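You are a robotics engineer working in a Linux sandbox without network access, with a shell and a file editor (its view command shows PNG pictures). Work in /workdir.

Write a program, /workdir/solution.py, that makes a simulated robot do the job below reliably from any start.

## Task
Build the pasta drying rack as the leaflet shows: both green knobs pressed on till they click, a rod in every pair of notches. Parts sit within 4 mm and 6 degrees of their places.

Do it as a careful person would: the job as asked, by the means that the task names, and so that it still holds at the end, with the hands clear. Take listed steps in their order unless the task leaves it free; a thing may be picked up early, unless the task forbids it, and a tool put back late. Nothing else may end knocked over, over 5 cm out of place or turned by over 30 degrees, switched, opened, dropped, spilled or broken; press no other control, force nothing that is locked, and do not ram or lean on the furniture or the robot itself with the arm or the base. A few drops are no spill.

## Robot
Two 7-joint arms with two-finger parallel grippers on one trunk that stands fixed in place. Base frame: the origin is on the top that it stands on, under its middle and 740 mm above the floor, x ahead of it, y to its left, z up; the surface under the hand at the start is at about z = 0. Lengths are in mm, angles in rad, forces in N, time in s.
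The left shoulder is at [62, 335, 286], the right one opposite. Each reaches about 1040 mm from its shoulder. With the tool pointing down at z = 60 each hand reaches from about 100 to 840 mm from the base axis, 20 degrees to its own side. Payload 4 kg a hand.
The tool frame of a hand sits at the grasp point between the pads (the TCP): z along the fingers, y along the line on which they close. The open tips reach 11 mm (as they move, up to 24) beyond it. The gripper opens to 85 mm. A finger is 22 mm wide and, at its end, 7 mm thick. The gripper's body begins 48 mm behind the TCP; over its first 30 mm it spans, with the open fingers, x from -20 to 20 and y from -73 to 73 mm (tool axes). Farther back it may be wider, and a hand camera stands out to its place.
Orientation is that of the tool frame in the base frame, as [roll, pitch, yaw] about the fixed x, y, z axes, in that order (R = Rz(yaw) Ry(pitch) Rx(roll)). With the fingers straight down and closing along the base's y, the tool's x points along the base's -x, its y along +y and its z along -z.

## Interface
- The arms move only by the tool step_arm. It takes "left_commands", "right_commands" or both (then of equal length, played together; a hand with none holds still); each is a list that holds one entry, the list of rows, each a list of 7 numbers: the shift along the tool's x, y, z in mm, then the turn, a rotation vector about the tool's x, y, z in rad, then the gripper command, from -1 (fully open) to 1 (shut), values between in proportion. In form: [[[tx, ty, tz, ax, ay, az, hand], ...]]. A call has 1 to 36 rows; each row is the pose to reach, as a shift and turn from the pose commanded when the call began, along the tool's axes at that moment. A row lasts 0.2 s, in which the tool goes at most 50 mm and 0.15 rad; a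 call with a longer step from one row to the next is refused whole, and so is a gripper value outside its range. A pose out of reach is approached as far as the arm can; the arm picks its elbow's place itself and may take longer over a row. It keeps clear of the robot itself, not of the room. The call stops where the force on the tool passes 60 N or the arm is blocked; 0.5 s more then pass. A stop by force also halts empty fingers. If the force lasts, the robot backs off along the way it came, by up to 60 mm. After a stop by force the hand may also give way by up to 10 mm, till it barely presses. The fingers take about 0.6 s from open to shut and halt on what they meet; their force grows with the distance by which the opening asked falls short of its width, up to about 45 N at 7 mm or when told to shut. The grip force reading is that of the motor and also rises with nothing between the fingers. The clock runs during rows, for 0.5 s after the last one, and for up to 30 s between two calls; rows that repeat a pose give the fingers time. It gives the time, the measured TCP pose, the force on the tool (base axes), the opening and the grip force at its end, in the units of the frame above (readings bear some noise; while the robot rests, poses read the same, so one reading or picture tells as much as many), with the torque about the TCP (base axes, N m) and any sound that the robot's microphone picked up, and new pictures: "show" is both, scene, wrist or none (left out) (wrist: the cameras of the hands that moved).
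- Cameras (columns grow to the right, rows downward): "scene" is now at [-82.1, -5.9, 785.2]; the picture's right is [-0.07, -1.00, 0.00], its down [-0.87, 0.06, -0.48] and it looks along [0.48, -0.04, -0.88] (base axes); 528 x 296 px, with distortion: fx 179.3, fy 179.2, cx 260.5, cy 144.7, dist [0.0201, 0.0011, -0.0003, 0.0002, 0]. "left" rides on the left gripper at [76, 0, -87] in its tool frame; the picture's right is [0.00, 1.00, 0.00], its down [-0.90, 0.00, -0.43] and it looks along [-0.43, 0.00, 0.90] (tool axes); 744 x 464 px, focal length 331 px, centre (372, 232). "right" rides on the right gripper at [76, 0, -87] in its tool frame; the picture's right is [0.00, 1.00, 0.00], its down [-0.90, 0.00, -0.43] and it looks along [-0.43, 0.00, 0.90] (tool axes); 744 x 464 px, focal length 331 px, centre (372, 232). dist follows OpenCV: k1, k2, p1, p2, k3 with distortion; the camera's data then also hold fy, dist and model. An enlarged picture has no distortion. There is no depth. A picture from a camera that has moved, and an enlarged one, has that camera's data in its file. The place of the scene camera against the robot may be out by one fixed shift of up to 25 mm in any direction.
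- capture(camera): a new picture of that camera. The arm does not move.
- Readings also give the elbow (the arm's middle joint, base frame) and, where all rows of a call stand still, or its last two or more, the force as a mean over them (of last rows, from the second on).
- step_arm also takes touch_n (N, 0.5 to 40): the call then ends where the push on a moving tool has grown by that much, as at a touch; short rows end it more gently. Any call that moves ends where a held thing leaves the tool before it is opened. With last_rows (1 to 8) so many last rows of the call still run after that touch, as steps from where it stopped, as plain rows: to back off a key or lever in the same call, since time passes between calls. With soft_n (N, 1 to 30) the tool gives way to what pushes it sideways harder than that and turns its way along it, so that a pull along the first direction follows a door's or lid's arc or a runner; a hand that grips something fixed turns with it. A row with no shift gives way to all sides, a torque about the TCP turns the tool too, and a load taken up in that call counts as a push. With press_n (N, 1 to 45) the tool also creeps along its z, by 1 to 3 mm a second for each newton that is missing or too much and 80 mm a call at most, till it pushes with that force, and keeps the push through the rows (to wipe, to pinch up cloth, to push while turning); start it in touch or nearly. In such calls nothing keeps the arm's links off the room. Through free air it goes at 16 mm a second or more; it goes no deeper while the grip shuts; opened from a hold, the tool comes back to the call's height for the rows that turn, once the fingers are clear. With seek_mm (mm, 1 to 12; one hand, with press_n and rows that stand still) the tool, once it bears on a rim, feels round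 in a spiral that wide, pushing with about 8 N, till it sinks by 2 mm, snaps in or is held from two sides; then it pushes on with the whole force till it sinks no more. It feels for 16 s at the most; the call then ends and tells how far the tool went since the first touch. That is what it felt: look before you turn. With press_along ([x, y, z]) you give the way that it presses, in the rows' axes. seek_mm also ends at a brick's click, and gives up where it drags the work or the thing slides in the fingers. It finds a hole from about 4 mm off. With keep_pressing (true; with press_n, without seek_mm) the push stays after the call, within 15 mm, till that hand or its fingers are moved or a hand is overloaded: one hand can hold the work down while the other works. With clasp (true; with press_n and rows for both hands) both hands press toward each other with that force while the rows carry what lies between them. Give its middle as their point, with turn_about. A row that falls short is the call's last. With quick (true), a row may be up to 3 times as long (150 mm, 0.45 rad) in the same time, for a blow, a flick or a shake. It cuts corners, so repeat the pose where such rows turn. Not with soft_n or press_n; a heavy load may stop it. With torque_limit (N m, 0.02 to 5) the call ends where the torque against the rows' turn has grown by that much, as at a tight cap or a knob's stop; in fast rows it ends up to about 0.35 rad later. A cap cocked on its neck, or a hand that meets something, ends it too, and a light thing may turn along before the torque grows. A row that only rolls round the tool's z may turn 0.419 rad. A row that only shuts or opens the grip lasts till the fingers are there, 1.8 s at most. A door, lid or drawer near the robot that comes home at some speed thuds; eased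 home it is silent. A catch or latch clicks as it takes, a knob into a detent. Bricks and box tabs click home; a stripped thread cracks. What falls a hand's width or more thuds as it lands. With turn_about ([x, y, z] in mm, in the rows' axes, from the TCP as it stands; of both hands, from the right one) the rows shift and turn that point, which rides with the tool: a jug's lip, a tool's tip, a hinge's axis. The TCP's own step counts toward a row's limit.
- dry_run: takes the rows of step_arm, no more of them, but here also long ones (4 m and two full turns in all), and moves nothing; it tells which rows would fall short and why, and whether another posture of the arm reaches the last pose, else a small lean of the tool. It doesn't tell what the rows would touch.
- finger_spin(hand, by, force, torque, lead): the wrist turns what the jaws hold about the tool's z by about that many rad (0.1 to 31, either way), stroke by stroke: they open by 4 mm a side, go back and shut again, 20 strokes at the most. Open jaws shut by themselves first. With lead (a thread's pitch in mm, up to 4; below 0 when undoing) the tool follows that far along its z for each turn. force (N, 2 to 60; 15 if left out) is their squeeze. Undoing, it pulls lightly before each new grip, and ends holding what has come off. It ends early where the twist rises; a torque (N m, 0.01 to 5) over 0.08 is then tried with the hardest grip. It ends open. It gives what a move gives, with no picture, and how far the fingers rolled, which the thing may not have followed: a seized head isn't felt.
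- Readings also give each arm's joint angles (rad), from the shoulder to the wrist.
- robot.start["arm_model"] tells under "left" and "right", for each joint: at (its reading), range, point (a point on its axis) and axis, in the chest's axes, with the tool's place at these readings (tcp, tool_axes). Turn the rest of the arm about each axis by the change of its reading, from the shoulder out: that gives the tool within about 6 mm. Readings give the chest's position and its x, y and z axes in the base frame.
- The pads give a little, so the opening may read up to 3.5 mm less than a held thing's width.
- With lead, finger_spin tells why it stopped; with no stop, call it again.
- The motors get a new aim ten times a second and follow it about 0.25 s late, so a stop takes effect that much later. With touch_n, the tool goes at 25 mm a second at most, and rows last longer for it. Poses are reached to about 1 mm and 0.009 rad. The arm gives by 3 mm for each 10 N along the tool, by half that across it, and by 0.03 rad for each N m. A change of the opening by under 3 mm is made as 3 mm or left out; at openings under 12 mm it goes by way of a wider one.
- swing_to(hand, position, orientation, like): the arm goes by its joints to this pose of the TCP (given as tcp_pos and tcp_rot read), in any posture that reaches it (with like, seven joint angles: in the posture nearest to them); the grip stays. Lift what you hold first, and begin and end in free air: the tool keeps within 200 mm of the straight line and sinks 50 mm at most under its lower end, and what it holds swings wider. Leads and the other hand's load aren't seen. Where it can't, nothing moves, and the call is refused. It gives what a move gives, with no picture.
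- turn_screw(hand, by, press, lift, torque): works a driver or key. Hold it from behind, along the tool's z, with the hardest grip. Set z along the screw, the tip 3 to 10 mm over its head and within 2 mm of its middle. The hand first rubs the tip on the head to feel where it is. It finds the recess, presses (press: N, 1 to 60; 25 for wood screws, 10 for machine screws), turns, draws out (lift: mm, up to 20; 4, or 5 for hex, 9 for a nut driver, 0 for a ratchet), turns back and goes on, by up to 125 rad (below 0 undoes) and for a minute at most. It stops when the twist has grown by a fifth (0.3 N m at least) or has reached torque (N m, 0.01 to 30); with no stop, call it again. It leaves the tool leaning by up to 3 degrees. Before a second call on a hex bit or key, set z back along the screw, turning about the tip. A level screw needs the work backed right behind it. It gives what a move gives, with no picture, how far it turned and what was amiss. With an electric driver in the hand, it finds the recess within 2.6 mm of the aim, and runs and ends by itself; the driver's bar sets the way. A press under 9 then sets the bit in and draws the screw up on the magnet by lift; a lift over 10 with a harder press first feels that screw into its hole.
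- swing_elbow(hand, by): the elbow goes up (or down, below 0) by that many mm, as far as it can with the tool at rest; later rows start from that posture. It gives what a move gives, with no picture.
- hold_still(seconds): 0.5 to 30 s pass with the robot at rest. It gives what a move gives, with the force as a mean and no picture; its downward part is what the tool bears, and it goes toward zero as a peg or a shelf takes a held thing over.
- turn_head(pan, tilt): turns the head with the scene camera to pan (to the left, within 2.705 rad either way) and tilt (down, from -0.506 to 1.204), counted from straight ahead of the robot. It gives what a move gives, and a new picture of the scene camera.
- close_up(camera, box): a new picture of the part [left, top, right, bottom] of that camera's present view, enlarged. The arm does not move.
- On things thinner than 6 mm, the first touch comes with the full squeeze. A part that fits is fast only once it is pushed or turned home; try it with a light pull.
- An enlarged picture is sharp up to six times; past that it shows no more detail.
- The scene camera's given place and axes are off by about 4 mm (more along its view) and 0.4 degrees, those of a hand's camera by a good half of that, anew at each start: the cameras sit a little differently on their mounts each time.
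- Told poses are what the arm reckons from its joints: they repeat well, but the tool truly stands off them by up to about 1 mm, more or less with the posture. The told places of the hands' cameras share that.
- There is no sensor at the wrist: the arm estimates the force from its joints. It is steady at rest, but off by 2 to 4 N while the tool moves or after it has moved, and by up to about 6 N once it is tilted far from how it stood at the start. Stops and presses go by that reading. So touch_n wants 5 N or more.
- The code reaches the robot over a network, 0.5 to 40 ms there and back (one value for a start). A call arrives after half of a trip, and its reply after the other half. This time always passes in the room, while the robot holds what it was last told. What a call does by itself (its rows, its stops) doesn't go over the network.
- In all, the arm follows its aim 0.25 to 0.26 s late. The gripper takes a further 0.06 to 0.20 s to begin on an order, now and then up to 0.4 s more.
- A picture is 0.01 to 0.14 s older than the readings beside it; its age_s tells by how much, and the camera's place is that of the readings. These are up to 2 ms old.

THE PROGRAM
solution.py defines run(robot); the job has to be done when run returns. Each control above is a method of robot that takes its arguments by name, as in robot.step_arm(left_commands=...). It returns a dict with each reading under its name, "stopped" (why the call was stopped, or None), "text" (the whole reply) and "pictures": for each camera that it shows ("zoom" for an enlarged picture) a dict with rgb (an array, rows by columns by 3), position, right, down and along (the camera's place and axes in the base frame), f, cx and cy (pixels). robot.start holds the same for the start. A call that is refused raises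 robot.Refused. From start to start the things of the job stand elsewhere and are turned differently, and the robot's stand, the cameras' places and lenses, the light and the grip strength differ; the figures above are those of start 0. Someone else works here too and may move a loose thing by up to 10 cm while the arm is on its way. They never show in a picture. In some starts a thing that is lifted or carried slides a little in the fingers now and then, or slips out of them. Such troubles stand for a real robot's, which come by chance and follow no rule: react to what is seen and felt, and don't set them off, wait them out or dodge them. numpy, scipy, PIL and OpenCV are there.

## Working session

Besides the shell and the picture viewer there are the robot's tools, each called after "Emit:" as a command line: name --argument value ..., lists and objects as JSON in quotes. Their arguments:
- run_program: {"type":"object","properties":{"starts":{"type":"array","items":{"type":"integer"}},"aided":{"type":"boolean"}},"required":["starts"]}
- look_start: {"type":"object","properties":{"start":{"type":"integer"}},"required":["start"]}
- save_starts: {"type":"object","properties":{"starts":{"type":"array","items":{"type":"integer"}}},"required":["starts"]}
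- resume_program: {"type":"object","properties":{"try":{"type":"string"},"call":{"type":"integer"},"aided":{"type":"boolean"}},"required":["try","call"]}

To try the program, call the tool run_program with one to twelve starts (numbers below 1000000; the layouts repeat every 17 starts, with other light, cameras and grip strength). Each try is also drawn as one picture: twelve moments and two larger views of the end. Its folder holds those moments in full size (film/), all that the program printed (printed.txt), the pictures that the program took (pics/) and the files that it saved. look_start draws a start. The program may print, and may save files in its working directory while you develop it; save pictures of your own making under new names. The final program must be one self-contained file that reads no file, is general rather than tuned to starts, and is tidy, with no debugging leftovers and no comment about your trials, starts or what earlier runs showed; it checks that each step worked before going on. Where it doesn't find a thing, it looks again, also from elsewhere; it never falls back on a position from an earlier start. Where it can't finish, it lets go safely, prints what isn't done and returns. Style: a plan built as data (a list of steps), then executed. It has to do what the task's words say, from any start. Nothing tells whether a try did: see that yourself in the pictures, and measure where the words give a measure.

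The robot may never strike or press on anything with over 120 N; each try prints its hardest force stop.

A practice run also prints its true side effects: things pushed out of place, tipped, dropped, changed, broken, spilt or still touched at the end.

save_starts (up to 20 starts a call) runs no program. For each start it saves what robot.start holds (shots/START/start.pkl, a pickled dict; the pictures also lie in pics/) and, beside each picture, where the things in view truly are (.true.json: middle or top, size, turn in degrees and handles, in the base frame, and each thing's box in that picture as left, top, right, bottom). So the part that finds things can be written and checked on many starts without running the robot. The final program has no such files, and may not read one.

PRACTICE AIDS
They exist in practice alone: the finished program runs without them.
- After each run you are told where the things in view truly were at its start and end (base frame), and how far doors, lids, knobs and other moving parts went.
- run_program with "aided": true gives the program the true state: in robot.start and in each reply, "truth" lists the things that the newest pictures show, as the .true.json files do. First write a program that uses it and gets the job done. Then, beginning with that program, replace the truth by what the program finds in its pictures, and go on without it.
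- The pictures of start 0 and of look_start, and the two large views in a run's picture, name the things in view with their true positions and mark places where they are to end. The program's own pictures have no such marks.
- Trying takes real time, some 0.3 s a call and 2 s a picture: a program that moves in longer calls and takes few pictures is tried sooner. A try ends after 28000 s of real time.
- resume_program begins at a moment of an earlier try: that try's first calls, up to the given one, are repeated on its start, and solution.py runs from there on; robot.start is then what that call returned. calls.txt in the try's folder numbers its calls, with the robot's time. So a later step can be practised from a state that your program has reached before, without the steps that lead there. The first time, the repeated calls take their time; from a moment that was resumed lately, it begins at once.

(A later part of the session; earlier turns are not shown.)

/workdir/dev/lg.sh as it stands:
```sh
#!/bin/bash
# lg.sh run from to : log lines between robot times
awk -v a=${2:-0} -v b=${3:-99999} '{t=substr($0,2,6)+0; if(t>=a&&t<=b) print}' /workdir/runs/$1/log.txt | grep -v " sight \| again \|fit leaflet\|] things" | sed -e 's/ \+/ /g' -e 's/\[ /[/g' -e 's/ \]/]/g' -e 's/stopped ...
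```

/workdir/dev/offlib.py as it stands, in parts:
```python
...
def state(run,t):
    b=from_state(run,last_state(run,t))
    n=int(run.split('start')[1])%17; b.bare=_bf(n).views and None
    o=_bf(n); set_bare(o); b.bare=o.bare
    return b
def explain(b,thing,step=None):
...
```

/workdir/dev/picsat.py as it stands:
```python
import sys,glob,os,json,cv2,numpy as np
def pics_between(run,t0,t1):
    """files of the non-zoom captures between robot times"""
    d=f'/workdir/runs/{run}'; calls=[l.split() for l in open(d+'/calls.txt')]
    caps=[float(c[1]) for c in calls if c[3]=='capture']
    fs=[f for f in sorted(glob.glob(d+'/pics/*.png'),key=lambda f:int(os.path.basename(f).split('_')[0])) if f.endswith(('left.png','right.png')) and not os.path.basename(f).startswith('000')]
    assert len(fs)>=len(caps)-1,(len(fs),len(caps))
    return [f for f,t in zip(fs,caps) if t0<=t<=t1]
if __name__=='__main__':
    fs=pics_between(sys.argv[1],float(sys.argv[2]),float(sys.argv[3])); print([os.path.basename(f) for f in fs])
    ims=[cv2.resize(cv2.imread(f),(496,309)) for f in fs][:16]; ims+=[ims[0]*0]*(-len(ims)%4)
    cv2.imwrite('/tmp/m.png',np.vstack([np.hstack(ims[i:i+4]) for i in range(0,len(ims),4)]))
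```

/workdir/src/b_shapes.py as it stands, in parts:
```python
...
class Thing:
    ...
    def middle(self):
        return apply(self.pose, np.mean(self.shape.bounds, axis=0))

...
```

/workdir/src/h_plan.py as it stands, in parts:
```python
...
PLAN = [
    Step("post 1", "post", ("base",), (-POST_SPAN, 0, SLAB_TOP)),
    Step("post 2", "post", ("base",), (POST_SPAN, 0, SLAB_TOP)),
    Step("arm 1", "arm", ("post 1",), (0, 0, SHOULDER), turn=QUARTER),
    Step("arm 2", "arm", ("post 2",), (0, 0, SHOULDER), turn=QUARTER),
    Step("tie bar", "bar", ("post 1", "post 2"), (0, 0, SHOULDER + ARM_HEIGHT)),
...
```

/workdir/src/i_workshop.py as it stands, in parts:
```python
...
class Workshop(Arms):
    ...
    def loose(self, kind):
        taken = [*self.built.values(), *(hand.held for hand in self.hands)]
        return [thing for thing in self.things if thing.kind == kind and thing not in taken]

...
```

Emit:
run_program --starts '[90,91,92,93,94,95,96,97,98,99,100,101]'

```text
start 90: the program ran to its end; ended at 1274 s after 836 calls; force stops 0; side effects: none; picture: runs/026_start90/film.png
truly, at the start (base frame, mm): marble rack base middle [313.0, 39.0, 26.0], turned -146.0 degrees; rack post middle [463.0, 423.0, 133.0], turned -92.0 degrees; notched arm middle [240.0, 333.0, 21.0], turned -2.0 degrees; rack post middle [461.0, 348.0, 133.0], turned -92.0 degrees; notched arm middle [305.0, 332.0, 21.0], turned -2.0 degrees; tie bar middle [400.0, 348.0, 14.0], turned 98.0 degrees; drying rod middle [184.0, -343.0, 26.0], turned -163.0 degrees; drying rod middle [223.0, -331.0, 26.0], turned -163.0 degrees; drying rod middle [261.0, -319.0, 26.0], turned -163.0 degrees; drying rod middle [299.0, -308.0, 26.0], turned -163.0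 degrees; drying rod middle [337.0, -296.0, 26.0], turned -163.0 degrees; drying rod middle [376.0, -284.0, 26.0], turned -163.0 degrees; green knob middle [485.0, 223.0, 21.0], turned 39.0 degrees; green knob middle [492.0, 114.0, 13.0], turned 168.0 degrees; post board middle [355.0, 330.0, 13.0], turned -92.0 degrees; drying rack leaflet middle [630.0, 20.0, 133.0], turned -90.0 degrees
truly, at the end (base frame, mm): marble rack base middle [313.0, 39.0, 26.0], turned -146.0 degrees; rack post middle [226.0, -20.0, 147.0], turned -146.0 degrees; notched arm middle [225.0, -20.0, 235.0], turned 34.0 degrees; rack post middle [400.0, 97.0, 147.0], turned -56.0 degrees; notched arm middle [400.0, 98.0, 235.0], turned 34.0 degrees; tie bar middle [313.0, 39.0, 254.0], turned 34.0 degrees; drying rod middle [250.0, 130.0, 244.0], turned 124.0 degrees; drying rod middle [354.0, -23.0, 244.0], turned -56.0 degrees; drying rod middle [374.0, -53.0, 244.0], turned -56.0 degrees; drying rod middle [270.0, 101.0, 244.0], turned -56.0 degrees; drying rod middle [290.0, 71.0, 244.0], turned -56.0 degrees; drying rod middle [334.0, 5.0, 244.0], turned 124.0 degrees; green knob middle [226.0, -20.0, 274.0], turned -8.0 degrees; green knob middle [400.0, 97.0, 274.0], turned 156.0 degrees
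Setback: a move fell short.
Setback: the part has slipped out.
Setback: the part has slipped out.
Setback: the part has slipped out.
The rack is built.

start 91: the program ran to its end; ended at 1368 s after 844 calls; force stops 0; side effects: none; picture: runs/026_start91/film.png
truly, at the start (base frame, mm): marble rack base middle [326.0, 45.0, 26.0], turned 171.0 degrees; rack post middle [466.0, 445.0, 133.0], turned -88.0 degrees; notched arm middle [249.0, 343.0, 21.0], turned 2.0 degrees; rack post middle [468.0, 370.0, 133.0], turned -88.0 degrees; notched arm middle [314.0, 345.0, 21.0], turned 2.0 degrees; tie bar middle [371.0, 347.0, 14.0], turned -88.0 degrees; drying rod middle [210.0, -284.0, 26.0], turned 172.0 degrees; drying rod middle [250.0, -289.0, 26.0], turned 172.0 degrees; drying rod middle [289.0, -295.0, 26.0], turned 172.0 degrees; drying rod middle [329.0, -300.0, 26.0], turned 172.0 degrees; drying rod middle [368.0, -305.0, 26.0], turned 172.0 degrees; drying rod middle [408.0, -311.0, 26.0], turned 172.0 degrees; green knob middle [56.0, 87.0, 13.0], turned -38.0 degrees; green knob middle [409.0, 487.0, 21.0], turned 111.0 degrees; rod board middle [333.0, -301.0, 13.0], turned -98.0 degrees; drying rack leaflet middle [630.0, 20.0, 133.0], turned -90.0 degrees
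truly, at the end (base frame, mm): marble rack base middle [326.0, 45.0, 26.0], turned 171.0 degrees; rack post middle [223.0, 61.0, 147.0], turned 171.0 degrees; notched arm middle [222.0, 62.0, 235.0], turned -9.0 degrees; rack post middle [430.0, 29.0, 147.0], turned -99.0 degrees; notched arm middle [430.0, 29.0, 235.0], turned -10.0 degrees; tie bar middle [326.0, 46.0, 254.0], turned -9.0 degrees; drying rod middle [338.0, 119.0, 244.0], turned 81.0 degrees; drying rod middle [319.0, 6.0, 244.0], turned -99.0 degrees; drying rod middle [306.0, -63.0, 244.0], turned -99.0 degrees; drying rod middle [333.0, 85.0, 244.0], turned 81.0 degrees; drying rod middle [344.0, 154.0, 244.0], turned 81.0 degrees; drying rod middle [312.0, -28.0, 244.0], turned 81.0 degrees; green knob middle [223.0, 61.0, 274.0], turned -61.0 degrees; green knob middle [430.0, 29.0, 274.0], turned 147.0 degrees
Setback: the fingers met something.
Setback: the part has slipped out.
Setback: the part has slipped out.
Setback: the part has slipped out.
The rack is built.

start 92: the program ran to its end; ended at 1592 s after 1045 calls; force stops 0; side effects: none; picture: runs/026_start92/film.png
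truly, at the start (base frame, mm): marble rack base middle [306.0, 28.0, 26.0], turned 178.0 degrees; rack post middle [425.0, 442.0, 133.0], turned -88.0 degrees; notched arm middle [208.0, 340.0, 21.0], turned 2.0 degrees; rack post middle [428.0, 367.0, 133.0], turned -88.0 degrees; notched arm middle [310.0, 377.0, 21.0], turned 1.0 degrees; tie bar middle [366.0, 339.0, 14.0], turned 95.0 degrees; drying rod middle [197.0, -292.0, 26.0], turned 161.0 degrees; drying rod middle [235.0, -305.0, 26.0], turned 161.0 degrees; drying rod middle [273.0, -318.0, 26.0], turned 161.0 degrees; drying rod middle [310.0, -331.0, 26.0], turned 161.0 degrees; drying rod middle [348.0, -344.0, 26.0], turned 161.0 degrees; drying rod middle [386.0, -357.0, 26.0], turned 161.0 degrees; green knob middle [425.0, 157.0, 13.0], turned 136.0 degrees; green knob middle [525.0, 295.0, 13.0], turned 41.0 degrees; drying rack leaflet middle [630.0, 20.0, 133.0], turned -90.0 degrees; rod board middle [314.0, -333.0, 13.0], turned -109.0 degrees
truly, at the end (base frame, mm): marble rack base middle [306.0, 28.0, 26.0], turned 178.0 degrees; rack post middle [201.0, 31.0, 147.0], turned 178.0 degrees; notched arm middle [410.0, 25.0, 235.0], turned -3.0 degrees; rack post middle [410.0, 25.0, 147.0], turned 178.0 degrees; notched arm middle [201.0, 31.0, 235.0], turned -2.0 degrees; tie bar middle [306.0, 28.0, 254.0], turned -2.0 degrees; drying rod middle [307.0, 68.0, 244.0], turned 88.0 degrees; drying rod middle [310.0, 137.0, 244.0], turned 88.0 degrees; drying rod middle [301.0, -82.0, 244.0], turned 89.0 degrees; drying rod middle [303.0, -12.0, 244.0], turned -92.0 degrees; drying rod middle [308.0, 103.0, 244.0], turned 88.0 degrees; drying rod middle [301.0, -47.0, 244.0],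 turned 88.0 degrees; green knob middle [201.0, 31.0, 274.0], turned 35.0 degrees; green knob middle [410.0, 25.0, 274.0], turned -31.0 degrees
Setback: a move was stopped.
Setback: the knob doesn't go in.
Setback: the part has slipped out.
Setback: the rod wasn't caught.
Setback: the part has slipped out.
The rack is built.

start 93: the program ran to its end; ended at 1275 s after 887 calls; force stops 0; side effects: none; picture: runs/026_start93/film.png
truly, at the start (base frame, mm): marble rack base middle [351.0, -9.0, 26.0], turned 12.0 degrees; rack post middle [444.0, 459.0, 133.0], turned -85.0 degrees; notched arm middle [405.0, 483.0, 21.0], turned 0.0 degrees; rack post middle [450.0, 384.0, 133.0], turned -85.0 degrees; notched arm middle [297.0, 352.0, 21.0], turned 5.0 degrees; tie bar middle [354.0, 357.0, 14.0], turned -85.0 degrees; drying rod middle [180.0, -286.0, 26.0], turned -176.0 degrees; drying rod middle [219.0, -283.0, 26.0], turned -176.0 degrees; drying rod middle [259.0, -280.0, 26.0], turned -176.0 degrees; drying rod middle [299.0, -278.0, 26.0], turned -176.0 degrees; drying rod middle [339.0, -275.0, 26.0], turned -176.0 degrees; drying rod middle [379.0, -272.0, 26.0], turned -176.0 degrees; green knob middle [297.0, 141.0, 13.0], turned 90.0 degrees; green knob middle [349.0, 149.0, 13.0], turned 68.0 degrees; drying rack leaflet middle [630.0, 20.0, 133.0], turned -90.0 degrees; rod board middle [303.0, -277.0, 13.0], turned -86.0 degrees
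truly, at the end (base frame, mm): marble rack base middle [351.0, -9.0, 26.0], turned 12.0 degrees; rack post middle [453.0, 13.0, 147.0], turned -168.0 degrees; notched arm middle [248.0, -31.0, 235.0], turned 12.0 degrees; rack post middle [248.0, -30.0, 147.0], turned -168.0 degrees; notched arm middle [454.0, 13.0, 235.0], turned 12.0 degrees; tie bar middle [351.0, -8.0, 254.0], turned -168.0 degrees; drying rod middle [328.0, 99.0, 244.0], turned -78.0 degrees; drying rod middle [365.0, -83.0, 244.0], turned -78.0 degrees; drying rod middle [343.0, 31.0, 244.0], turned 102.0 degrees; drying rod middle [336.0, 65.0, 244.0], turned 102.0 degrees; drying rod middle [373.0, -116.0, 244.0], turned -78.0 degrees; drying rod middle [359.0, -47.0, 244.0], turned 102.0 degrees; green knob middle [248.0, -30.0, 274.0], turned 75.0 degrees; green knob middle [453.0, 13.0, 274.0], turned 14.0 degrees
Setback: the part has slipped out.
Setback: the part has slipped out.
Setback: the part has slipped out.
The rack is built.

start 94: the program ran to its end; ended at 1809 s after 1103 calls; force stops 0; side effects: none; picture: runs/026_start94/film.png
truly, at the start (base frame, mm): marble rack base middle [290.0, 1.0, 26.0], turned -175.0 degrees; rack post middle [455.0, 425.0, 133.0], turned -90.0 degrees; notched arm middle [193.0, 216.0, 20.0], turned 22.0 degrees; rack post middle [455.0, 350.0, 133.0], turned -90.0 degrees; notched arm middle [300.0, 330.0, 21.0], turned 0.0 degrees; tie bar middle [367.0, 371.0, 14.0], turned -98.0 degrees; drying rod middle [177.0, -266.0, 26.0], turned -176.0 degrees; drying rod middle [217.0, -263.0, 26.0], turned -176.0 degrees; drying rod middle [257.0, -260.0, 26.0], turned -176.0 degrees; drying rod middle [297.0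, -257.0, 26.0], turned -176.0 degrees; drying rod middle [337.0, -254.0, 26.0], turned -176.0 degrees; drying rod middle [377.0, -251.0, 26.0], turned -176.0 degrees; green knob middle [424.0, 232.0, 21.0], turned -174.0 degrees; green knob middle [530.0, 346.0, 13.0], turned -55.0 degrees; rod board middle [301.0, -257.0, 13.0], turned -86.0 degrees; drying rack leaflet middle [622.0, 14.0, 133.0], turned -92.0 degrees
truly, at the end (base frame, mm): marble rack base middle [290.0, 1.0, 26.0], turned -175.0 degrees; rack post middle [395.0, 10.0, 147.0], turned -175.0 degrees; notched arm middle [394.0, 10.0, 235.0], turned 5.0 degrees; rack post middle [185.0, -9.0, 147.0], turned -175.0 degrees; notched arm middle [186.0, -9.0, 235.0], turned 5.0 degrees; tie bar middle [289.0, 1.0, 254.0], turned -175.0 degrees; drying rod middle [281.0, 111.0, 244.0], turned -85.0 degrees; drying rod middle [294.0, -39.0, 244.0], turned -85.0 degrees; drying rod middle [287.0, 40.0, 244.0], turned 95.0 degrees; drying rod middle [283.0, 75.0, 244.0], turned -85.0 degrees; drying rod middle [296.0, -74.0, 244.0], turned 95.0 degrees; drying rod middle [300.0, -109.0, 244.0], turned -85.0 degrees; green knob middle [185.0, -9.0, 274.0], turned 116.0 degrees; green knob middle [395.0, 10.0, 274.0], turned -144.0 degrees
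Setback: the part has slipped out.
solution.py:2123: UserWarning: Gimbal lock detected. Setting third angle to zero since it is not possible to uniquely determine all angles.
  DEBUG('setdown', hand, place)
Setback: the part has slipped out.
Setback: the part has slipped out.
Setback: the rod isn't seen in the fingers.
Setback: the rod isn't seen in the fingers.
Setback: the part has slipped out.
The rack is built.

start 95: the program ran to its end; ended at 1457 s after 927 calls; force stops 0; side effects: none; picture: runs/026_start95/film.png
truly, at the start (base frame, mm): marble rack base middle [269.0, -74.0, 26.0], turned 179.0 degrees; rack post middle [406.0, 326.0, 133.0], turned -92.0 degrees; notched arm middle [159.0, 324.0, 21.0], turned 170.0 degrees; rack post middle [403.0, 251.0, 133.0], turned -92.0 degrees; notched arm middle [247.0, 237.0, 21.0], turned -2.0 degrees; tie bar middle [304.0, 235.0, 14.0], turned -92.0 degrees; drying rod middle [176.0, -369.0, 26.0], turned 174.0 degrees; drying rod middle [216.0, -374.0, 26.0], turned 174.0 degrees; drying rod middle [256.0, -378.0, 26.0], turned 174.0 degrees; drying rod middle [295.0, -383.0, 26.0], turned 174.0 degrees; drying rod middle [335.0, -387.0, 26.0], turned 174.0 degrees; drying rod middle [375.0, -392.0, 26.0], turned 174.0 degrees; green knob middle [455.0, 92.0, 12.0], turned -127.0 degrees; green knob middle [331.0, 35.0, 13.0], turned -92.0 degrees; drying rack leaflet middle [580.0, -80.0, 133.0], turned -90.0 degrees; rod board middle [300.0, -383.0, 13.0], turned -96.0 degrees
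truly, at the end (base frame, mm): marble rack base middle [269.0, -74.0, 26.0], turned 179.0 degrees; rack post middle [164.0, -72.0, 147.0], turned 179.0 degrees; notched arm middle [164.0, -72.0, 235.0], turned 179.0 degrees; rack post middle [374.0, -76.0, 147.0], turned -91.0 degrees; notched arm middle [374.0, -76.0, 235.0], turned -1.0 degrees; tie bar middle [269.0, -74.0, 254.0], turned -1.0 degrees; drying rod middle [267.0, -184.0, 244.0], turned 89.0 degrees; drying rod middle [270.0, 1.0, 244.0], turned -91.0 degrees; drying rod middle [270.0, 36.0, 244.0], turned -91.0 degrees; drying rod middle [265.0, -149.0, 244.0], turned 89.0 degrees; drying rod middle [269.0, -34.0, 244.0], turned 89.0 degrees; drying rod middle [267.0, -114.0, 244.0], turned -91.0 degrees; green knob middle [164.0, -72.0, 274.0], turned 172.0 degrees; green knob middle [374.0, -76.0, 274.0], turned -67.0 degrees
Setback: the part has slipped out.
Setback: the rod isn't where it was.
Setback: the part has slipped out.
Setback: the part has slipped out.
The rack is built.

start 96: the program ran to its end; ended at 1286 s after 810 calls; force stops 0; side effects: none; picture: runs/026_start96/film.png
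truly, at the start (base frame, mm): marble rack base middle [305.0, -83.0, 26.0], turned -79.0 degrees; rack post middle [451.0, 329.0, 133.0], turned -92.0 degrees; notched arm middle [180.0, 353.0, 13.0], turned -8.0 degrees; rack post middle [448.0, 254.0, 133.0], turned -92.0 degrees; notched arm middle [292.0, 239.0, 21.0], turned -2.0 degrees; tie bar middle [349.0, 237.0, 14.0], turned -92.0 degrees; drying rod middle [198.0, -405.0, 26.0], turned 180.0 degrees; drying rod middle [238.0, -405.0, 26.0], turned 180.0 degrees; drying rod middle [278.0, -405.0, 26.0], turned 180.0 degrees; drying rod middle [318.0, -405.0, 26.0], turned 180.0 degrees; drying rod middle [358.0, -406.0, 26.0], turned 180.0 degrees; drying rod middle [398.0, -406.0, 26.0], turned 180.0 degrees; green knob middle [385.0, 134.0, 21.0], turned -81.0 degrees; green knob middle [474.0, -2.0, 13.0], turned -78.0 degrees; rod board middle [322.0, -405.0, 13.0], turned -90.0 degrees; fresh pasta sheet middle [605.0, -440.0, 28.0], its own corners [[539.0, -344.0, 26.0], [540.0, -535.0, 27.0], [669.0, -531.0, 27.0], [669.0, -347.0, 27.0]], 100% lying open
truly, at the end (base frame, mm): marble rack base middle [305.0, -83.0, 26.0], turned -79.0 degrees; rack post middle [285.0, 20.0, 147.0], turned -79.0 degrees; notched arm middle [285.0, 20.0, 235.0], turned 102.0 degrees; rack post middle [326.0, -186.0, 147.0], turned -168.0 degrees; notched arm middle [326.0, -186.0, 235.0], turned -78.0 degrees; tie bar middle [305.0, -83.0, 254.0], turned -79.0 degrees; drying rod middle [198.0, -106.0, 244.0], turned 11.0 degrees; drying rod middle [413.0, -62.0, 244.0], turned 12.0 degrees; drying rod middle [232.0, -100.0, 244.0], turned -169.0 degrees; drying rod middle [379.0, -69.0, 244.0], turned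 11.0 degrees; drying rod middle [345.0, -76.0, 244.0], turned -169.0 degrees; drying rod middle [267.0, -91.0, 244.0], turned -169.0 degrees; green knob middle [326.0, -186.0, 274.0], turned -62.0 degrees; green knob middle [285.0, 20.0, 274.0], turned -70.0 degrees
Setback: a move fell short.
Setback: the part has slipped out.
Setback: the part has slipped out.
The rack is built.

start 97: the program ran to its end; ended at 1212 s after 803 calls; force stops 0; side effects: none; picture: runs/026_start97/film.png
truly, at the start (base frame, mm): marble rack base middle [323.0, -30.0, 26.0], turned -168.0 degrees; rack post middle [456.0, 455.0, 133.0], turned -87.0 degrees; notched arm middle [222.0, 319.0, 21.0], turned -164.0 degrees; rack post middle [460.0, 380.0, 133.0], turned -87.0 degrees; notched arm middle [307.0, 351.0, 21.0], turned 3.0 degrees; tie bar middle [364.0, 354.0, 14.0], turned -87.0 degrees; drying rod middle [199.0, -338.0, 26.0], turned -170.0 degrees; drying rod middle [238.0, -331.0, 26.0], turned -170.0 degrees; drying rod middle [278.0, -324.0, 26.0], turned -170.0 degrees; drying rod middle [317.0, -317.0, 26.0], turned -170.0 degrees; drying rod middle [356.0, -310.0, 26.0], turned -170.0 degrees; drying rod middle [396.0, -302.0, 26.0], turned -170.0 degrees; green knob middle [362.0, 132.0, 13.0], turned 18.0 degrees; green knob middle [419.0, 357.0, 21.0], turned 169.0 degrees; drying rack leaflet middle [630.0, 20.0, 133.0], turned -90.0 degrees; post board middle [357.0, 354.0, 13.0], turned -87.0 degrees
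truly, at the end (base frame, mm): marble rack base middle [323.0, -30.0, 26.0], turned -168.0 degrees; rack post middle [426.0, -8.0, 147.0], turned -78.0 degrees; notched arm middle [220.0, -51.0, 235.0], turned -168.0 degrees; rack post middle [220.0, -51.0, 147.0], turned -168.0 degrees; notched arm middle [425.0, -8.0, 235.0], turned 12.0 degrees; tie bar middle [323.0, -30.0, 254.0], turned -168.0 degrees; drying rod middle [300.0, 78.0, 244.0], turned -78.0 degrees; drying rod middle [345.0, -137.0, 244.0], turned 102.0 degrees; drying rod middle [307.0, 44.0, 244.0], turned -78.0 degrees; drying rod middle [338.0, -103.0, 244.0], turned -78.0 degrees; drying rod middle [331.0, -68.0, 244.0], turned -78.0 degrees; drying rod middle [314.0, 10.0, 244.0], turned 102.0 degrees; green knob middle [426.0, -8.0, 274.0], turned 99.0 degrees; green knob middle [220.0, -51.0, 274.0], turned 160.0 degrees
Setback: the part has slipped out.
Setback: the part has slipped out.
Setback: the part has slipped out.
The rack is built.

start 98: the program ran to its end; ended at 2248 s after 1134 calls; force stops 0; side effects: none; picture: runs/026_start98/film.png
truly, at the start (base frame, mm): marble rack base middle [351.0, -40.0, 26.0], turned -90.0 degrees; rack post middle [455.0, 375.0, 133.0], turned -90.0 degrees; notched arm middle [120.0, 116.0, 13.0], turned 175.0 degrees; rack post middle [455.0, 300.0, 133.0], turned -90.0 degrees; notched arm middle [304.0, 249.0, 21.0], turned 178.0 degrees; tie bar middle [383.0, 277.0, 14.0], turned -78.0 degrees; drying rod middle [182.0, -379.0, 26.0], turned 177.0 degrees; drying rod middle [222.0, -382.0, 26.0], turned 177.0 degrees; drying rod middle [262.0, -384.0, 26.0], turned 177.0 degrees; drying rod middle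 [302.0, -386.0, 26.0], turned 177.0 degrees; drying rod middle [342.0, -388.0, 26.0], turned 177.0 degrees; drying rod middle [382.0, -390.0, 26.0], turned 177.0 degrees; green knob middle [515.0, 429.0, 13.0], turned 164.0 degrees; green knob middle [499.0, 362.0, 21.0], turned -117.0 degrees; drying rack leaflet middle [623.0, -5.0, 133.0], turned -92.0 degrees; post board middle [350.0, 280.0, 13.0], turned -90.0 degrees
truly, at the end (base frame, mm): marble rack base middle [351.0, -40.0, 26.0], turned -90.0 degrees; rack post middle [351.0, -145.0, 147.0], turned 0.0 degrees; notched arm middle [351.0, 64.0, 235.0], turned 90.0 degrees; rack post middle [351.0, 65.0, 147.0], turned 0.0 degrees; notched arm middle [350.0, -145.0, 235.0], turned 90.0 degrees; tie bar middle [351.0, -40.0, 254.0], turned -90.0 degrees; drying rod middle [182.0, -379.0, 26.0], turned 177.0 degrees; drying rod middle [222.0, -382.0, 26.0], turned 177.0 degrees; drying rod middle [262.0, -384.0, 26.0], turned 177.0 degrees; drying rod middle [302.0, -386.0, 26.0], turned 177.0 degrees; drying rod middle [342.0, -388.0, 26.0], turned 177.0 degrees; drying rod middle [382.0, -390.0, 26.0], turned 177.0 degrees; green knob middle [398.0, -2.0, 35.0], turned 23.0 degrees; green knob middle [351.0, -145.0, 274.0], turned 153.0 degrees
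Setback: a move fell short.
Setback: the part has slipped out.
Setback: the fingers met something.
Setback: the part has slipped out.
Setback: no knob is seen that can be taken to its seat.
Setback: no knob is seen that can be taken to its seat.
Setback: no knob is seen that can be taken to its seat.
Setback: no knob is seen that can be taken to its seat.
Setback: no knob is seen that can be taken to its seat.
Setback: no knob is seen that can be taken to its seat.
Setback: no knob is seen that can be taken to its seat.
Not done: knob 2, rod 1, rod 2, rod 3, rod 4, rod 5, rod 6.

start 99: the program ran to its end; ended at 1282 s after 817 calls; force stops 0; side effects: none; picture: runs/026_start99/film.png
truly, at the start (base frame, mm): marble rack base middle [316.0, -139.0, 26.0], turned 4.0 degrees; rack post middle [468.0, 334.0, 133.0], turned -93.0 degrees; notched arm middle [152.0, 137.0, 13.0], turned 10.0 degrees; rack post middle [464.0, 259.0, 133.0], turned -93.0 degrees; notched arm middle [309.0, 246.0, 21.0], turned -3.0 degrees; tie bar middle [366.0, 244.0, 14.0], turned -93.0 degrees; drying rod middle [211.0, -370.0, 26.0], turned 178.0 degrees; drying rod middle [251.0, -371.0, 26.0], turned 178.0 degrees; drying rod middle [291.0, -372.0, 26.0], turned 178.0 degrees; drying rod middle [331.0, -374.0, 26.0], turned 178.0 degrees; drying rod middle [371.0, -375.0, 26.0], turned 178.0 degrees; drying rod middle [411.0, -376.0, 26.0], turned 178.0 degrees; green knob middle [500.0, 121.0, 21.0], turned 30.0 degrees; green knob middle [240.0, 302.0, 21.0], turned 76.0 degrees; drying rack leaflet middle [630.0, -80.0, 133.0], turned -90.0 degrees; rod board middle [335.0, -374.0, 13.0], turned -92.0 degrees
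truly, at the end (base frame, mm): marble rack base middle [316.0, -139.0, 26.0], turned 4.0 degrees; rack post middle [421.0, -132.0, 147.0], turned -86.0 degrees; notched arm middle [421.0, -132.0, 235.0], turned 4.0 degrees; rack post middle [211.0, -145.0, 147.0], turned -176.0 degrees; notched arm middle [211.0, -145.0, 235.0], turned 4.0 degrees; tie bar middle [316.0, -139.0, 254.0], turned 4.0 degrees; drying rod middle [308.0, -29.0, 244.0], turned -86.0 degrees; drying rod middle [323.0, -249.0, 244.0], turned 94.0 degrees; drying rod middle [311.0, -64.0, 244.0], turned 94.0 degrees; drying rod middle [322.0, -214.0, 244.0], turned -86.0 degrees; drying rod middle [319.0, -178.0, 244.0], turned -86.0 degrees; drying rod middle [313.0, -99.0, 244.0], turned -86.0 degrees; green knob middle [211.0, -145.0, 274.0], turned 7.0 degrees; green knob middle [421.0, -132.0, 274.0], turned 7.0 degrees
Setback: the part has slipped out.
Setback: the knob wasn't caught.
Setback: the part has slipped out.
Setback: the part has slipped out.
The rack is built.

start 100: the program ran to its end; ended at 1490 s after 948 calls; force stops 0; side effects: none; picture: runs/026_start100/film.png
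truly, at the start (base frame, mm): marble rack base middle [322.0, 5.0, 26.0], turned 31.0 degrees; rack post middle [443.0, 424.0, 133.0], turned -88.0 degrees; notched arm middle [223.0, 373.0, 21.0], turned 180.0 degrees; rack post middle [445.0, 349.0, 133.0], turned -88.0 degrees; notched arm middle [310.0, 374.0, 21.0], turned 17.0 degrees; tie bar middle [383.0, 312.0, 14.0], turned -88.0 degrees; drying rod middle [192.0, -374.0, 26.0], turned -167.0 degrees; drying rod middle [231.0, -365.0, 26.0], turned -167.0 degrees; drying rod middle [270.0, -355.0, 26.0], turned -167.0 degrees; drying rod middle [309.0, -346.0, 26.0], turned -167.0 degrees; drying rod middle [348.0, -337.0, 26.0], turned -167.0 degrees; drying rod middle [387.0, -327.0, 26.0], turned -167.0 degrees; green knob middle [319.0, 214.0, 21.0], turned -1.0 degrees; fresh pasta sheet middle [605.0, -340.0, 28.0], its own corners [[539.0, -244.0, 26.0], [539.0, -435.0, 27.0], [669.0, -431.0, 27.0], [669.0, -247.0, 27.0]], 100% lying open; pasta board middle [605.0, -340.0, 14.0], turned -90.0 degrees; rod board middle [313.0, -345.0, 13.0], turned -77.0 degrees
truly, at the end (base frame, mm): marble rack base middle [322.0, 5.0, 26.0], turned 31.0 degrees; rack post middle [412.0, 60.0, 147.0], turned -149.0 degrees; notched arm middle [232.0, -49.0, 235.0], turned -148.0 degrees; rack post middle [232.0, -49.0, 147.0], turned -149.0 degrees; notched arm middle [412.0, 60.0, 235.0], turned 31.0 degrees; tie bar middle [322.0, 5.0, 254.0], turned 31.0 degrees; drying rod middle [265.0, 99.0, 244.0], turned -59.0 degrees; drying rod middle [284.0, 69.0, 244.0], turned -59.0 degrees; drying rod middle [379.0, -89.0, 244.0], turned -59.0 degrees; drying rod middle [361.0, -59.0, 244.0], turned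 121.0 degrees; drying rod middle [301.0, 39.0, 244.0], turned -59.0 degrees; drying rod middle [343.0, -29.0, 244.0], turned -59.0 degrees; green knob middle [232.0, -49.0, 274.0], turned 65.0 degrees; green knob middle [412.0, 60.0, 274.0], turned -97.0 degrees
Setback: the part has slipped out.
Setback: the knob isn't where it was.
Setback: the part has slipped out.
Setback: the part has slipped out.
The rack is built.

start 101: the program ran to its end; ended at 2095 s after 1229 calls; force stops 0; side effects: none; picture: runs/026_start101/film.png
truly, at the start (base frame, mm): marble rack base middle [294.0, 245.0, 26.0], turned -175.0 degrees; rack post middle [447.0, 600.0, 133.0], turned -85.0 degrees; notched arm middle [194.0, 503.0, 21.0], turned 36.0 degrees; rack post middle [454.0, 526.0, 133.0], turned -85.0 degrees; notched arm middle [301.0, 492.0, 21.0], turned 5.0 degrees; tie bar middle [358.0, 497.0, 14.0], turned -85.0 degrees; drying rod middle [195.0, -48.0, 26.0], turned 180.0 degrees; drying rod middle [235.0, -48.0, 26.0], turned 180.0 degrees; drying rod middle [275.0, -49.0, 26.0], turned 180.0 degrees; drying rod middle [315.0, -49.0, 26.0], turned 180.0 degrees; drying rod middle [355.0, -49.0, 26.0], turned 180.0 degrees; drying rod middle [395.0, -50.0, 26.0], turned 180.0 degrees; green knob middle [473.0, 301.0, 13.0], turned 125.0 degrees; green knob middle [419.0, 367.0, 21.0], turned 97.0 degrees; post board middle [351.0, 496.0, 13.0], turned -85.0 degrees; rod board middle [319.0, -49.0, 13.0], turned -90.0 degrees
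truly, at the end (base frame, mm): marble rack base middle [294.0, 245.0, 26.0], turned -175.0 degrees; rack post middle [398.0, 254.0, 147.0], turned 5.0 degrees; notched arm middle [189.0, 236.0, 235.0], turned -175.0 degrees; rack post middle [189.0, 236.0, 147.0], turned -85.0 degrees; notched arm middle [398.0, 254.0, 235.0], turned -175.0 degrees; tie bar middle [294.0, 245.0, 254.0], turned 5.0 degrees; drying rod middle [284.0, 355.0, 244.0], turned 95.0 degrees; drying rod middle [299.0, 170.0, 244.0], turned 95.0 degrees; drying rod middle [289.0, 285.0, 244.0], turned 95.0 degrees; drying rod middle [296.0, 205.0, 244.0], turned 95.0 degrees; drying rod middle [301.0, 135.0, 244.0], turned 95.0 degrees; drying rod middle [287.0, 320.0, 244.0], turned -85.0 degrees; green knob middle [189.0, 236.0, 274.0], turned 89.0 degrees; green knob middle [398.0, 254.0, 274.0], turned -134.0 degrees
Setback: the part has slipped out.
Setback: the fingers met something.
Setback: the part has slipped out.
solution.py:2123: UserWarning: Gimbal lock detected. Setting third angle to zero since it is not possible to uniquely determine all angles.
  DEBUG('setdown', hand, place)
Setback: no arm is seen that can be taken to its seat.
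Setback: no arm is seen that can be taken to its seat.
Setback: no arm is seen that can be taken to its seat.
Setback: no arm is seen that can be taken to its seat.
Setback: the part has slipped out.
Setback: the part has slipped out.
Setback: the part has slipped out.
Setback: the part has slipped out.
The rack is built.
```

```bash
cd /workdir; bash dev/lg.sh 026_start91 700 1400 230 | grep "rod\|TROUBLE\|DROP\|mate arm" | grep -v "sup 0\.[0-3]" | cut -c1-210
```

```text
[705.5] STEP rod 1 cpu 148
[727.9] fit examine rod [288.9 -294.5 26.3] rpy[0. -0.1 82.1] sup 0.98 fill 0.70 found 769 miss 13 len 782 #70 moved [-0.1 0.2 -0.3] rpy[-0. -0.1 -0.]
[734.8] fit held rod (1) [289.2 -294.6 26.9] rpy[0.2 -0.2 -98.] sup 0.98 fill 0.79 found 178 miss 5 len 183 #71 moved [-0.1 0.5 0.1] rpy[0. -0.1 0.] grip [-49.4 0.5 12.8] rpy[-180. 0.1 180.]
[749.5] DROPPED rod 1 [240.7 120.8 416.9] rpy[-176.1 -0.6 -9.4]
[751.0] TROUBLE Trouble('the part has slipped out') ['_carry_out:2308', 'carry_out:2159', '_insert2:2312', 'insert:2079', 'sight:2055', 'travel:1398']
[825.3] STEP rod 1 cpu 179
[857.2] fit examine rod [329.1 -300. 25.3] rpy[0. 0.3 82.1] sup 0.99 fill 0.94 found 794 miss 7 len 801 #85 moved [2.5 0.3 -2.] rpy[0. 0.4 -0.]
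[864.6] fit held rod (1) [329.1 -300.1 26.8] rpy[0.1 0.3 -97.9] sup 0.99 fill 0.96 found 180 miss 3 len 183 #86 moved [0.4 0.5 1.] rpy[0. 0.5 0.] grip [-49.5 0.5 13.2] rpy[-180. -0.5 180.]
[874.7] fit held rod (1) [144.8 114.6 309.4] rpy[0.2 -0.1 171.2] sup 1.00 fill 1.00 found 371 miss 3 len 374 #87 moved [-0.1 0.1 -0.3] rpy[-0. -0.2 0.1] grip [-49.4 0.6 13.5] rpy[-180. -0.3 179.9]
[878.7] fit held rod (1) [332.5 84.5 284.7] rpy[0.2 0.3 171.2] sup 1.00 fill 1.00 found 376 miss 1 len 378 #88 moved [-0. 0. -0.7] rpy[0. 0.4 0.] grip [-49.4 0.6 14.1] rpy[-180. -0.7 179.9]
[878.7] fit mate arm [429.4 28.7 222.4] rpy[0. 0.1 -100.3] sup 0.97 fill 0.78 found 1585 miss 48 len 756 #89 moved [0.4 -1. -0.] rpy[-0.7 0.2 0.1]
[878.7] fit mate arm [221.7 61.5 222.3] rpy[-0.2 0. -99.4] sup 0.97 fill 0.93 found 1800 miss 108 len 900 #90 moved [-0.1 -0. 0.1] rpy[0.5 0.1 -0.]
[882.4] insert rod 1 short 2.5 rel [-0.5 0.5 2.5] rpy[0.2 0.2 0.2] F [-0.4 -1.7 1.2]
[886.7] fit inspect rod 1 [332.3 84.5 243.9] rpy[-0. -0. 171.] sup 0.97 fill 0.91 found 451 miss 18 len 468 #91 moved [0.2 -0. -0.5] rpy[-0. -0. -0.]
[886.7] STEP rod 2 cpu 184
[896.0] fit examine rod [249.9 -288.9 25.3] rpy[0. 0. 82.] sup 0.99 fill 0.86 found 788 miss 6 len 794 #92 moved [0.7 1.1 -2.9] rpy[-0. 0.2 -0.]
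[902.7] fit held rod (1) [250.1 -289.1 27.1] rpy[0. -0.2 -98.] sup 1.00 fill 0.88 found 183 miss 0 len 183 #93 moved [0.2 0.6 1.3] rpy[0. -0. 0.1] grip [-49.3 0.6 12.4] rpy[-180. 0. 179.9]
[926.5] fit held rod (1) [505.4 -24.8 308.9] rpy[-0.4 0.7 -8.9] sup 1.00 fill 1.00 found 374 miss 0 len 374 #94 moved [-0. 0. -1.3] rpy[0. 0.5 0.] grip [-49.3 0.6 13.7] rpy[-180. -0.5 179.8]
[929.5] fit held rod (1) [318.4 5.2 285.2] rpy[-0.1 -0.2 -9.1] sup 1.00 fill 1.00 found 374 miss 1 len 375 #95 moved [-0. -0. 0.2] rpy[0. -0.1 -0.] grip [-49.3 0.6 13.5] rpy[-180. -0.3 179.9]
[929.5] fit mate arm [429.7 29. 222.3] rpy[0.2 -0.1 -100.4] sup 0.96 fill 0.98 found 1679 miss 66 len 824 #96 moved [-0.4 0.3 -0.1] rpy[0.2 -0.2 -0.]
[929.5] fit mate arm [221.8 61.7 222.3] rpy[0. -0.1 -99.4] sup 1.00 fill 0.96 found 1562 miss 28 len 711 #97 moved [-0.3 0.1 -0.] rpy[0.2 -0.1 0.]
[933.9] insert rod 2 short 2.7 rel [0.1 -0.6 2.7] rpy[-0.2 -0.3 -0.1] F [-0.7 0. -0.4]
[938.2] fit inspect rod 2 [319.3 5.8 243.3] rpy[-0. 0.1 171.2] sup 0.99 fill 1.00 found 444 miss 3 len 447 #98 moved [-0.5 0.1 -1.] rpy[-0. 0.1 0.2]
[938.2] STEP rod 3 cpu 194
[951.5] fit examine rod [210.3 -283.4 25.9] rpy[-0. -0. 82.1] sup 1.00 fill 0.97 found 787 miss 2 len 789 #99 moved [0.2 1.1 -1.9] rpy[-0. 0.1 0.]
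[958.1] fit held rod (1) [210.3 -283.5 27.7] rpy[0. -0.5 -97.8] sup 1.00 fill 1.00 found 182 miss 0 len 182 #100 moved [0.3 0.7 1.5] rpy[0. -0.5 0.3] grip [-49.2 0.7 12.2] rpy[-180. 0.5 179.7]
[968.9] fit held rod (1) [150.8 150.5 308.4] rpy[0. 0.7 170.7] sup 1.00 fill 1.00 found 377 miss 0 len 377 #101 moved [-0.1 -0.1 -1.4] rpy[0. 0.5 -0.1] grip [-49.1 0.6 13.6] rpy[-180. -0.1 179.8]
[973.5] fit held rod (1) [337.5 119.7 283.6] rpy[0.3 0.5 170.9] sup 1.00 fill 1.00 found 379 miss 0 len 379 #102 moved [0. -0. -0.6] rpy[0. 0.4 -0.] grip [-49.2 0.6 14.3] rpy[-180. -0.4 179.8]
[973.5] fit mate arm [429.7 28.9 222.2] rpy[0.1 0.1 -100.3] sup 0.97 fill 0.88 found 1157 miss 28 len 571 #103 moved [0.2 -0. -0.1] rpy[-0.1 0.2 0.]
[973.5] fit mate arm [221.8 61.2 222.4] rpy[-0.2 0.1 -99.4] sup 0.99 fill 0.92 found 1278 miss 111 len 682 #104 moved [0.6 0. 0.] rpy[-0.2 0.2 -0.]
[977.9] insert rod 3 short 2.6 rel [0.3 0.2 2.6] rpy[0.5 -0.1 -0.2] F [-0.9 0.2 0.]
[982.2] fit inspect rod 3 [337.6 119.1 244.2] rpy[0. 0. 171.1] sup 0.97 fill 0.95 found 438 miss 19 len 457 #105 moved [1. -0.1 -0.2] rpy[0. 0. -0.1]
[982.2] STEP rod 4 cpu 198
[994.9] fit examine rod [407.1 -310.7 25.9] rpy[-0. 0.2 82.1] sup 1.00 fill 0.92 found 777 miss 0 len 777 #106 moved [-0.4 -0. -1.5] rpy[0. 0.2 0.]
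[1001.8] fit held rod (1) [406.4 -310.4 27.9] rpy[0.1 -0.5 -97.9] sup 1.00 fill 0.97 found 172 miss 0 len 172 #107 moved [-0.1 0.4 1.9] rpy[-0. -0.3 0.2] grip [-50.3 0.4 10.5] rpy[180. 0.3 179.8]
[1008.9] fit held rod (1) [500.2 -58.2 307.6] rpy[-0.2 0.2 -8.8] sup 1.00 fill 1.00 found 339 miss 0 len 339 #108 moved [0. -0.1 -1.3] rpy[0. 0.3 -0.1] grip [-50.3 0.3 11.7] rpy[180. -0. 179.9]
[1011.8] fit held rod (1) [312.4 -29.1 284.2] rpy[-0.1 0.1 -9.] sup 0.98 fill 1.00 found 332 miss 7 len 339 #109 moved [0. -0. -0.2] rpy[-0. 0.2 -0.] grip [-50.4 0.2 12.] rpy[180. -0.2 180.]
[1011.8] fit mate arm [429.9 29.5 222.2] rpy[0.5 -0.1 -100.3] sup 0.98 fill 0.97 found 1239 miss 57 len 614 #110 moved [-0.6 0.1 0.] rpy[0.4 -0.2 0.]
[1011.8] fit mate arm [222. 61.9 222.1] rpy[0.3 -0.1 -99.4] sup 1.00 fill 0.89 found 1165 miss 23 len 588 #111 moved [-0.7 0.1 -0.3] rpy[0.5 -0.2 0.]
[1015.3] insert rod 4 short 2.1 rel [-0.6 0.1 2.1] rpy[-0.2 0. -0.] F [1.7 -0.3 0.5]
[1019.8] fit inspect rod 4 [313.3 -28.2 243.5] rpy[0. 0. 171.1] sup 0.99 fill 1.00 found 425 miss 2 len 428 #112 moved [-0.3 0. -0.8] rpy[0. 0. -0.1]
[1019.8] STEP rod 5 cpu 201
[1027.9] fit examine rod [368.6 -305.2 26.8] rpy[-0. 0.1 82.2] sup 0.99 fill 0.99 found 764 miss 8 len 772 #113 moved [0.1 0.5 -0.4] rpy[-0. -0. 0.1]
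[1034.7] fit held rod (1) [368.2 -305. 27.5] rpy[-0.1 -0.1 -97.7] sup 1.00 fill 1.00 found 182 miss 0 len 182 #114 moved [0.1 0.4 0.9] rpy[-0. -0.3 0.1] grip [-50.2 0.4 12.] rpy[180. 0.3 179.9]
[1049.6] fit held rod (1) [155.8 184.4 307.] rpy[-0.1 0.8 171.3] sup 0.99 fill 0.98 found 355 miss 4 len 358 #115 moved [-0.2 -0.1 -2.1] rpy[-0. 0.7 -0.1] grip [-50. 0.3 14.1] rpy[180. -0.4 180.]
[1052.4] fit held rod (1) [343.9 154.4 283.7] rpy[-0.3 0.2 171.3] sup 1.00 fill 0.99 found 354 miss 1 len 355 #116 moved [0. 0. -0.] rpy[-0. -0.1 0.] grip [-50.1 0.3 14.2] rpy[180. -0.4 180.]
[1052.4] fit mate arm [430. 29.3 222.3] rpy[-0. 0.2 -100.3] sup 0.98 fill 0.74 found 753 miss 22 len 397 #117 moved [0.2 0.1 0.1] rpy[-0.5 0.3 -0.]
[1052.4] fit mate arm [222. 62. 222.3] rpy[-0.2 0.1 -99.4] sup 0.99 fill 0.95 found 992 miss 61 len 523 #118 moved [-0.2 -0. 0.2] rpy[-0.6 0.2 -0.1]
[1055.9] insert rod 5 short 2.3 rel [0.2 -0.2 2.3] rpy[-0.1 0. -0.1] F [1.1 -0.6 0.3]
[1060.4] fit inspect rod 5 [343.8 154.2 243.7] rpy[-0. -0.9 171.1] sup 0.96 fill 0.95 found 435 miss 21 len 457 #119 moved [1.1 -0.1 -0.9] rpy[-0. -0.9 0.]
[1060.4] STEP rod 6 cpu 208
[1071.9] fit examine rod [146.9 192.2 5.4] rpy[0. -0.5 2.4] sup 0.87 fill 0.98 found 684 miss 99 len 783 #120 moved [1.4 1.7 1.6] rpy[-0. -0.1 -0.1]
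[1079.5] fit held rod (1) [145.3 192.4 6.4] rpy[0. -0.7 2.4] sup 1.00 fill 0.99 found 195 miss 0 len 195 #121 moved [-1.1 0.2 1.1] rpy[0. -0.4 -0.] grip [-49.5 0.2 19.4] rpy[-180. 0.4 -180.]
[1095.0] DROPPED rod 6 [76.2 139.8 197.9] rpy[-176.4 0.8 -148.4]
[1096.7] TROUBLE Trouble('the part has slipped out') ['_carry_out:2308', 'carry_out:2159', '_insert2:2312', 'insert:2079', 'sight:2055', 'travel:1398']
[1188.9] fit inspect rod 1 [331.9 84.9 244.3] rpy[0. 0.1 171.] sup 0.96 fill 0.98 found 1998 miss 84 len 2082 #129 moved [1.2 0.2 -0.4] rpy[0. 0.1 -0.1]
[1188.9] fit inspect rod 2 [317.9 6.2 246.2] rpy[0.1 0.2 171.2] sup 0.97 fill 0.99 found 1956 miss 86 len 2042 #130 moved [1.5 0.2 1.6] rpy[0.1 0.2 0.2]
[1188.9] fit inspect rod 3 [338. 119.3 244.2] rpy[0. 0.1 171.1] sup 0.98 fill 1.00 found 1837 miss 43 len 1880 #131 moved [1.1 0.3 -0.5] rpy[0. 0.1 0.]
[1188.9] fit inspect rod 4 [312.4 -28.1 244.4] rpy[-0.1 0.2 171.] sup 0.97 fill 1.00 found 1885 miss 56 len 1941 #132 moved [1. -0. -0.2] rpy[-0.1 0.2 -0.]
[1188.9] fit inspect rod 5 [343.5 154.2 244.3] rpy[-0. 0.1 171.1] sup 0.98 fill 0.98 found 1742 miss 29 len 1771 #133 moved [1.7 0. -0.5] rpy[-0. 0.1 0.]
[1188.9] STEP rod 6 cpu 241
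[1228.6] fit examine rod [116.9 149.2 3.8] rpy[-0. -1.3 20.8] sup 0.68 fill 0.96 found 523 miss 275 len 798 #135 moved [0.1 2.1 -2.9] rpy[0. -0.8 0.3]
[1236.7] fit held rod (1) [116.3 150. 5.9] rpy[0.1 -0.5 20.6] sup 1.00 fill 0.99 found 193 miss 0 len 193 #136 moved [-0.3 0.2 2.2] rpy[0. 0.8 -0.1] grip [-50.6 0.2 20.1] rpy[-180. -0.8 -179.9]
[1255.8] fit held rod (1) [495.6 -90.4 309.] rpy[-0.1 0.5 -8.9] sup 1.00 fill 0.98 found 358 miss 1 len 358 #137 moved [0.1 0.1 0.5] rpy[-0. 0.3 0.1] grip [-50.7 0.2 19.6] rpy[-180. -1.1 180.]
[1259.8] fit held rod (1) [309. -61.5 282.2] rpy[-0.1 0.3 -8.9] sup 0.99 fill 0.99 found 353 miss 2 len 356 #138 moved [1. 0. -0.8] rpy[0. 0.4 0.] grip [-51.6 0.3 20.4] rpy[-180. -1.5 180.]
[1259.8] fit mate arm [429.7 29.4 222.4] rpy[0.5 0.1 -100.3] sup 0.98 fill 0.95 found 986 miss 99 len 516 #139 moved [0. -0.9 -0.3] rpy[-0.5 -0. 0.]
[1259.8] fit mate arm [222. 62.2 221.8] rpy[0.3 -0.2 -99.4] sup 1.00 fill 0.95 found 814 miss 42 len 411 #140 moved [-0.2 0.1 -0.9] rpy[1.3 -0.2 0.1]
[1264.2] insert rod 6 short 2.8 rel [0.4 0.4 2.8] rpy[0. -0.2 0.1] F [0.8 -0.3 0.3]
[1268.6] fit inspect rod 6 [306.9 -62.4 244.8] rpy[-0. -0.3 171.1] sup 0.95 fill 0.95 found 440 miss 24 len 464 #141 moved [0. -0.1 0.6] rpy[-0. -0.3 0.1]
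[1350.0] fit inspect rod 1 [332.2 84.9 243.7] rpy[-0. 0.2 171.] sup 0.97 fill 0.97 found 2017 miss 64 len 2080 #149 moved [1.2 0.3 -0.7] rpy[-0. 0.2 -0.]
[1350.0] fit inspect rod 2 [318.6 5.9 244.5] rpy[0.1 0.4 171.3] sup 0.98 fill 0.99 found 1936 miss 57 len 1994 #150 moved [0.9 0.5 0.1] rpy[0.1 0.4 0.2]
[1350.0] fit inspect rod 3 [338. 119.3 244.1] rpy[0.1 0.1 171.1] sup 0.98 fill 1.00 found 1827 miss 51 len 1878 #151 moved [1.3 0.4 -0.3] rpy[0.1 0.1 0.1]
[1350.0] fit inspect rod 4 [312.2 -28.1 244.4] rpy[-0.1 0.1 171.1] sup 0.96 fill 0.99 found 1887 miss 70 len 1957 #152 moved [1.3 0.1 0.] rpy[-0.1 0.1 0.]
[1350.0] fit inspect rod 5 [343.8 154.2 244.2] rpy[-0.1 0.2 171.1] sup 0.98 fill 0.99 found 1732 miss 35 len 1767 #153 moved [1.7 0.1 -0.3] rpy[-0.1 0.2 0.1]
[1350.0] fit inspect rod 6 [305.8 -62.2 244.] rpy[0. 0. 171.1] sup 0.97 fill 0.78 found 1869 miss 47 len 1916 #154 moved [1.8 -0.2 -0.4] rpy[0. 0. 0.]
```

```bash
cd /workdir && export OMP_NUM_THREADS=1; bash dev/lg.sh 026_start98 900 1500 230 | grep -v "inspect\|route" | head -30; cat > /tmp/q2.py <<'EOF'
__name__='x'
exec(open('/workdir/dev/offlib.py').read())
b=state('026_start98',2000)
for t in b.things: print(t.kind,t.middle.round())
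explain(b,b.loose('knob')[0],PLAN[6])
EOF
python3 /tmp/q2.py
```

```text
[943.7] STEP knob 2 cpu 325
[943.7] TROUBLE Trouble('no knob is seen that can be taken to its seat') ['_carry_out:2308', 'carry_out:2150', 'approach:1980', 'choose:1924', 'choose:1925']
[1128.2] STEP knob 2 cpu 395
[1128.2] TROUBLE Trouble('no knob is seen that can be taken to its seat') ['_carry_out:2308', 'carry_out:2150', 'approach:1980', 'choose:1925']
[1310.6] STEP knob 2 cpu 453
[1310.6] TROUBLE Trouble('no knob is seen that can be taken to its seat') ['_carry_out:2308', 'carry_out:2150', 'approach:1980', 'choose:1925']
[1491.7] STEP knob 2 cpu 508
[1491.7] TROUBLE Trouble('no knob is seen that can be taken to its seat') ['_carry_out:2308', 'carry_out:2150', 'approach:1980', 'choose:1925']
wall [1095.    0.  750.]
holder [456. 375.  17.]
holder [455. 303.  17.]
leaflet [605.  -5. 138.]
base [352. -40.  26.]
post [ 352. -146.  146.]
post [352.  64. 148.]
arm [ 351. -145.  235.]
arm [352.  64. 236.]
bar [352. -40. 253.]
knob [ 351. -145.  273.]
rod [ 263. -385.   27.]
rod [ 303. -386.   25.]
rod [ 343. -388.   23.]
rod [ 221. -387.   20.]
rod [ 384. -392.   27.]
rod [ 180. -382.   18.]Traceback (most recent call last):
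  File "/tmp/q2.py", line 5, in <module>
    explain(b,b.loose('knob')[0],PLAN[6])
              ~~~~~~~~~~~~~~~^^^
IndexError: list index out of range
```

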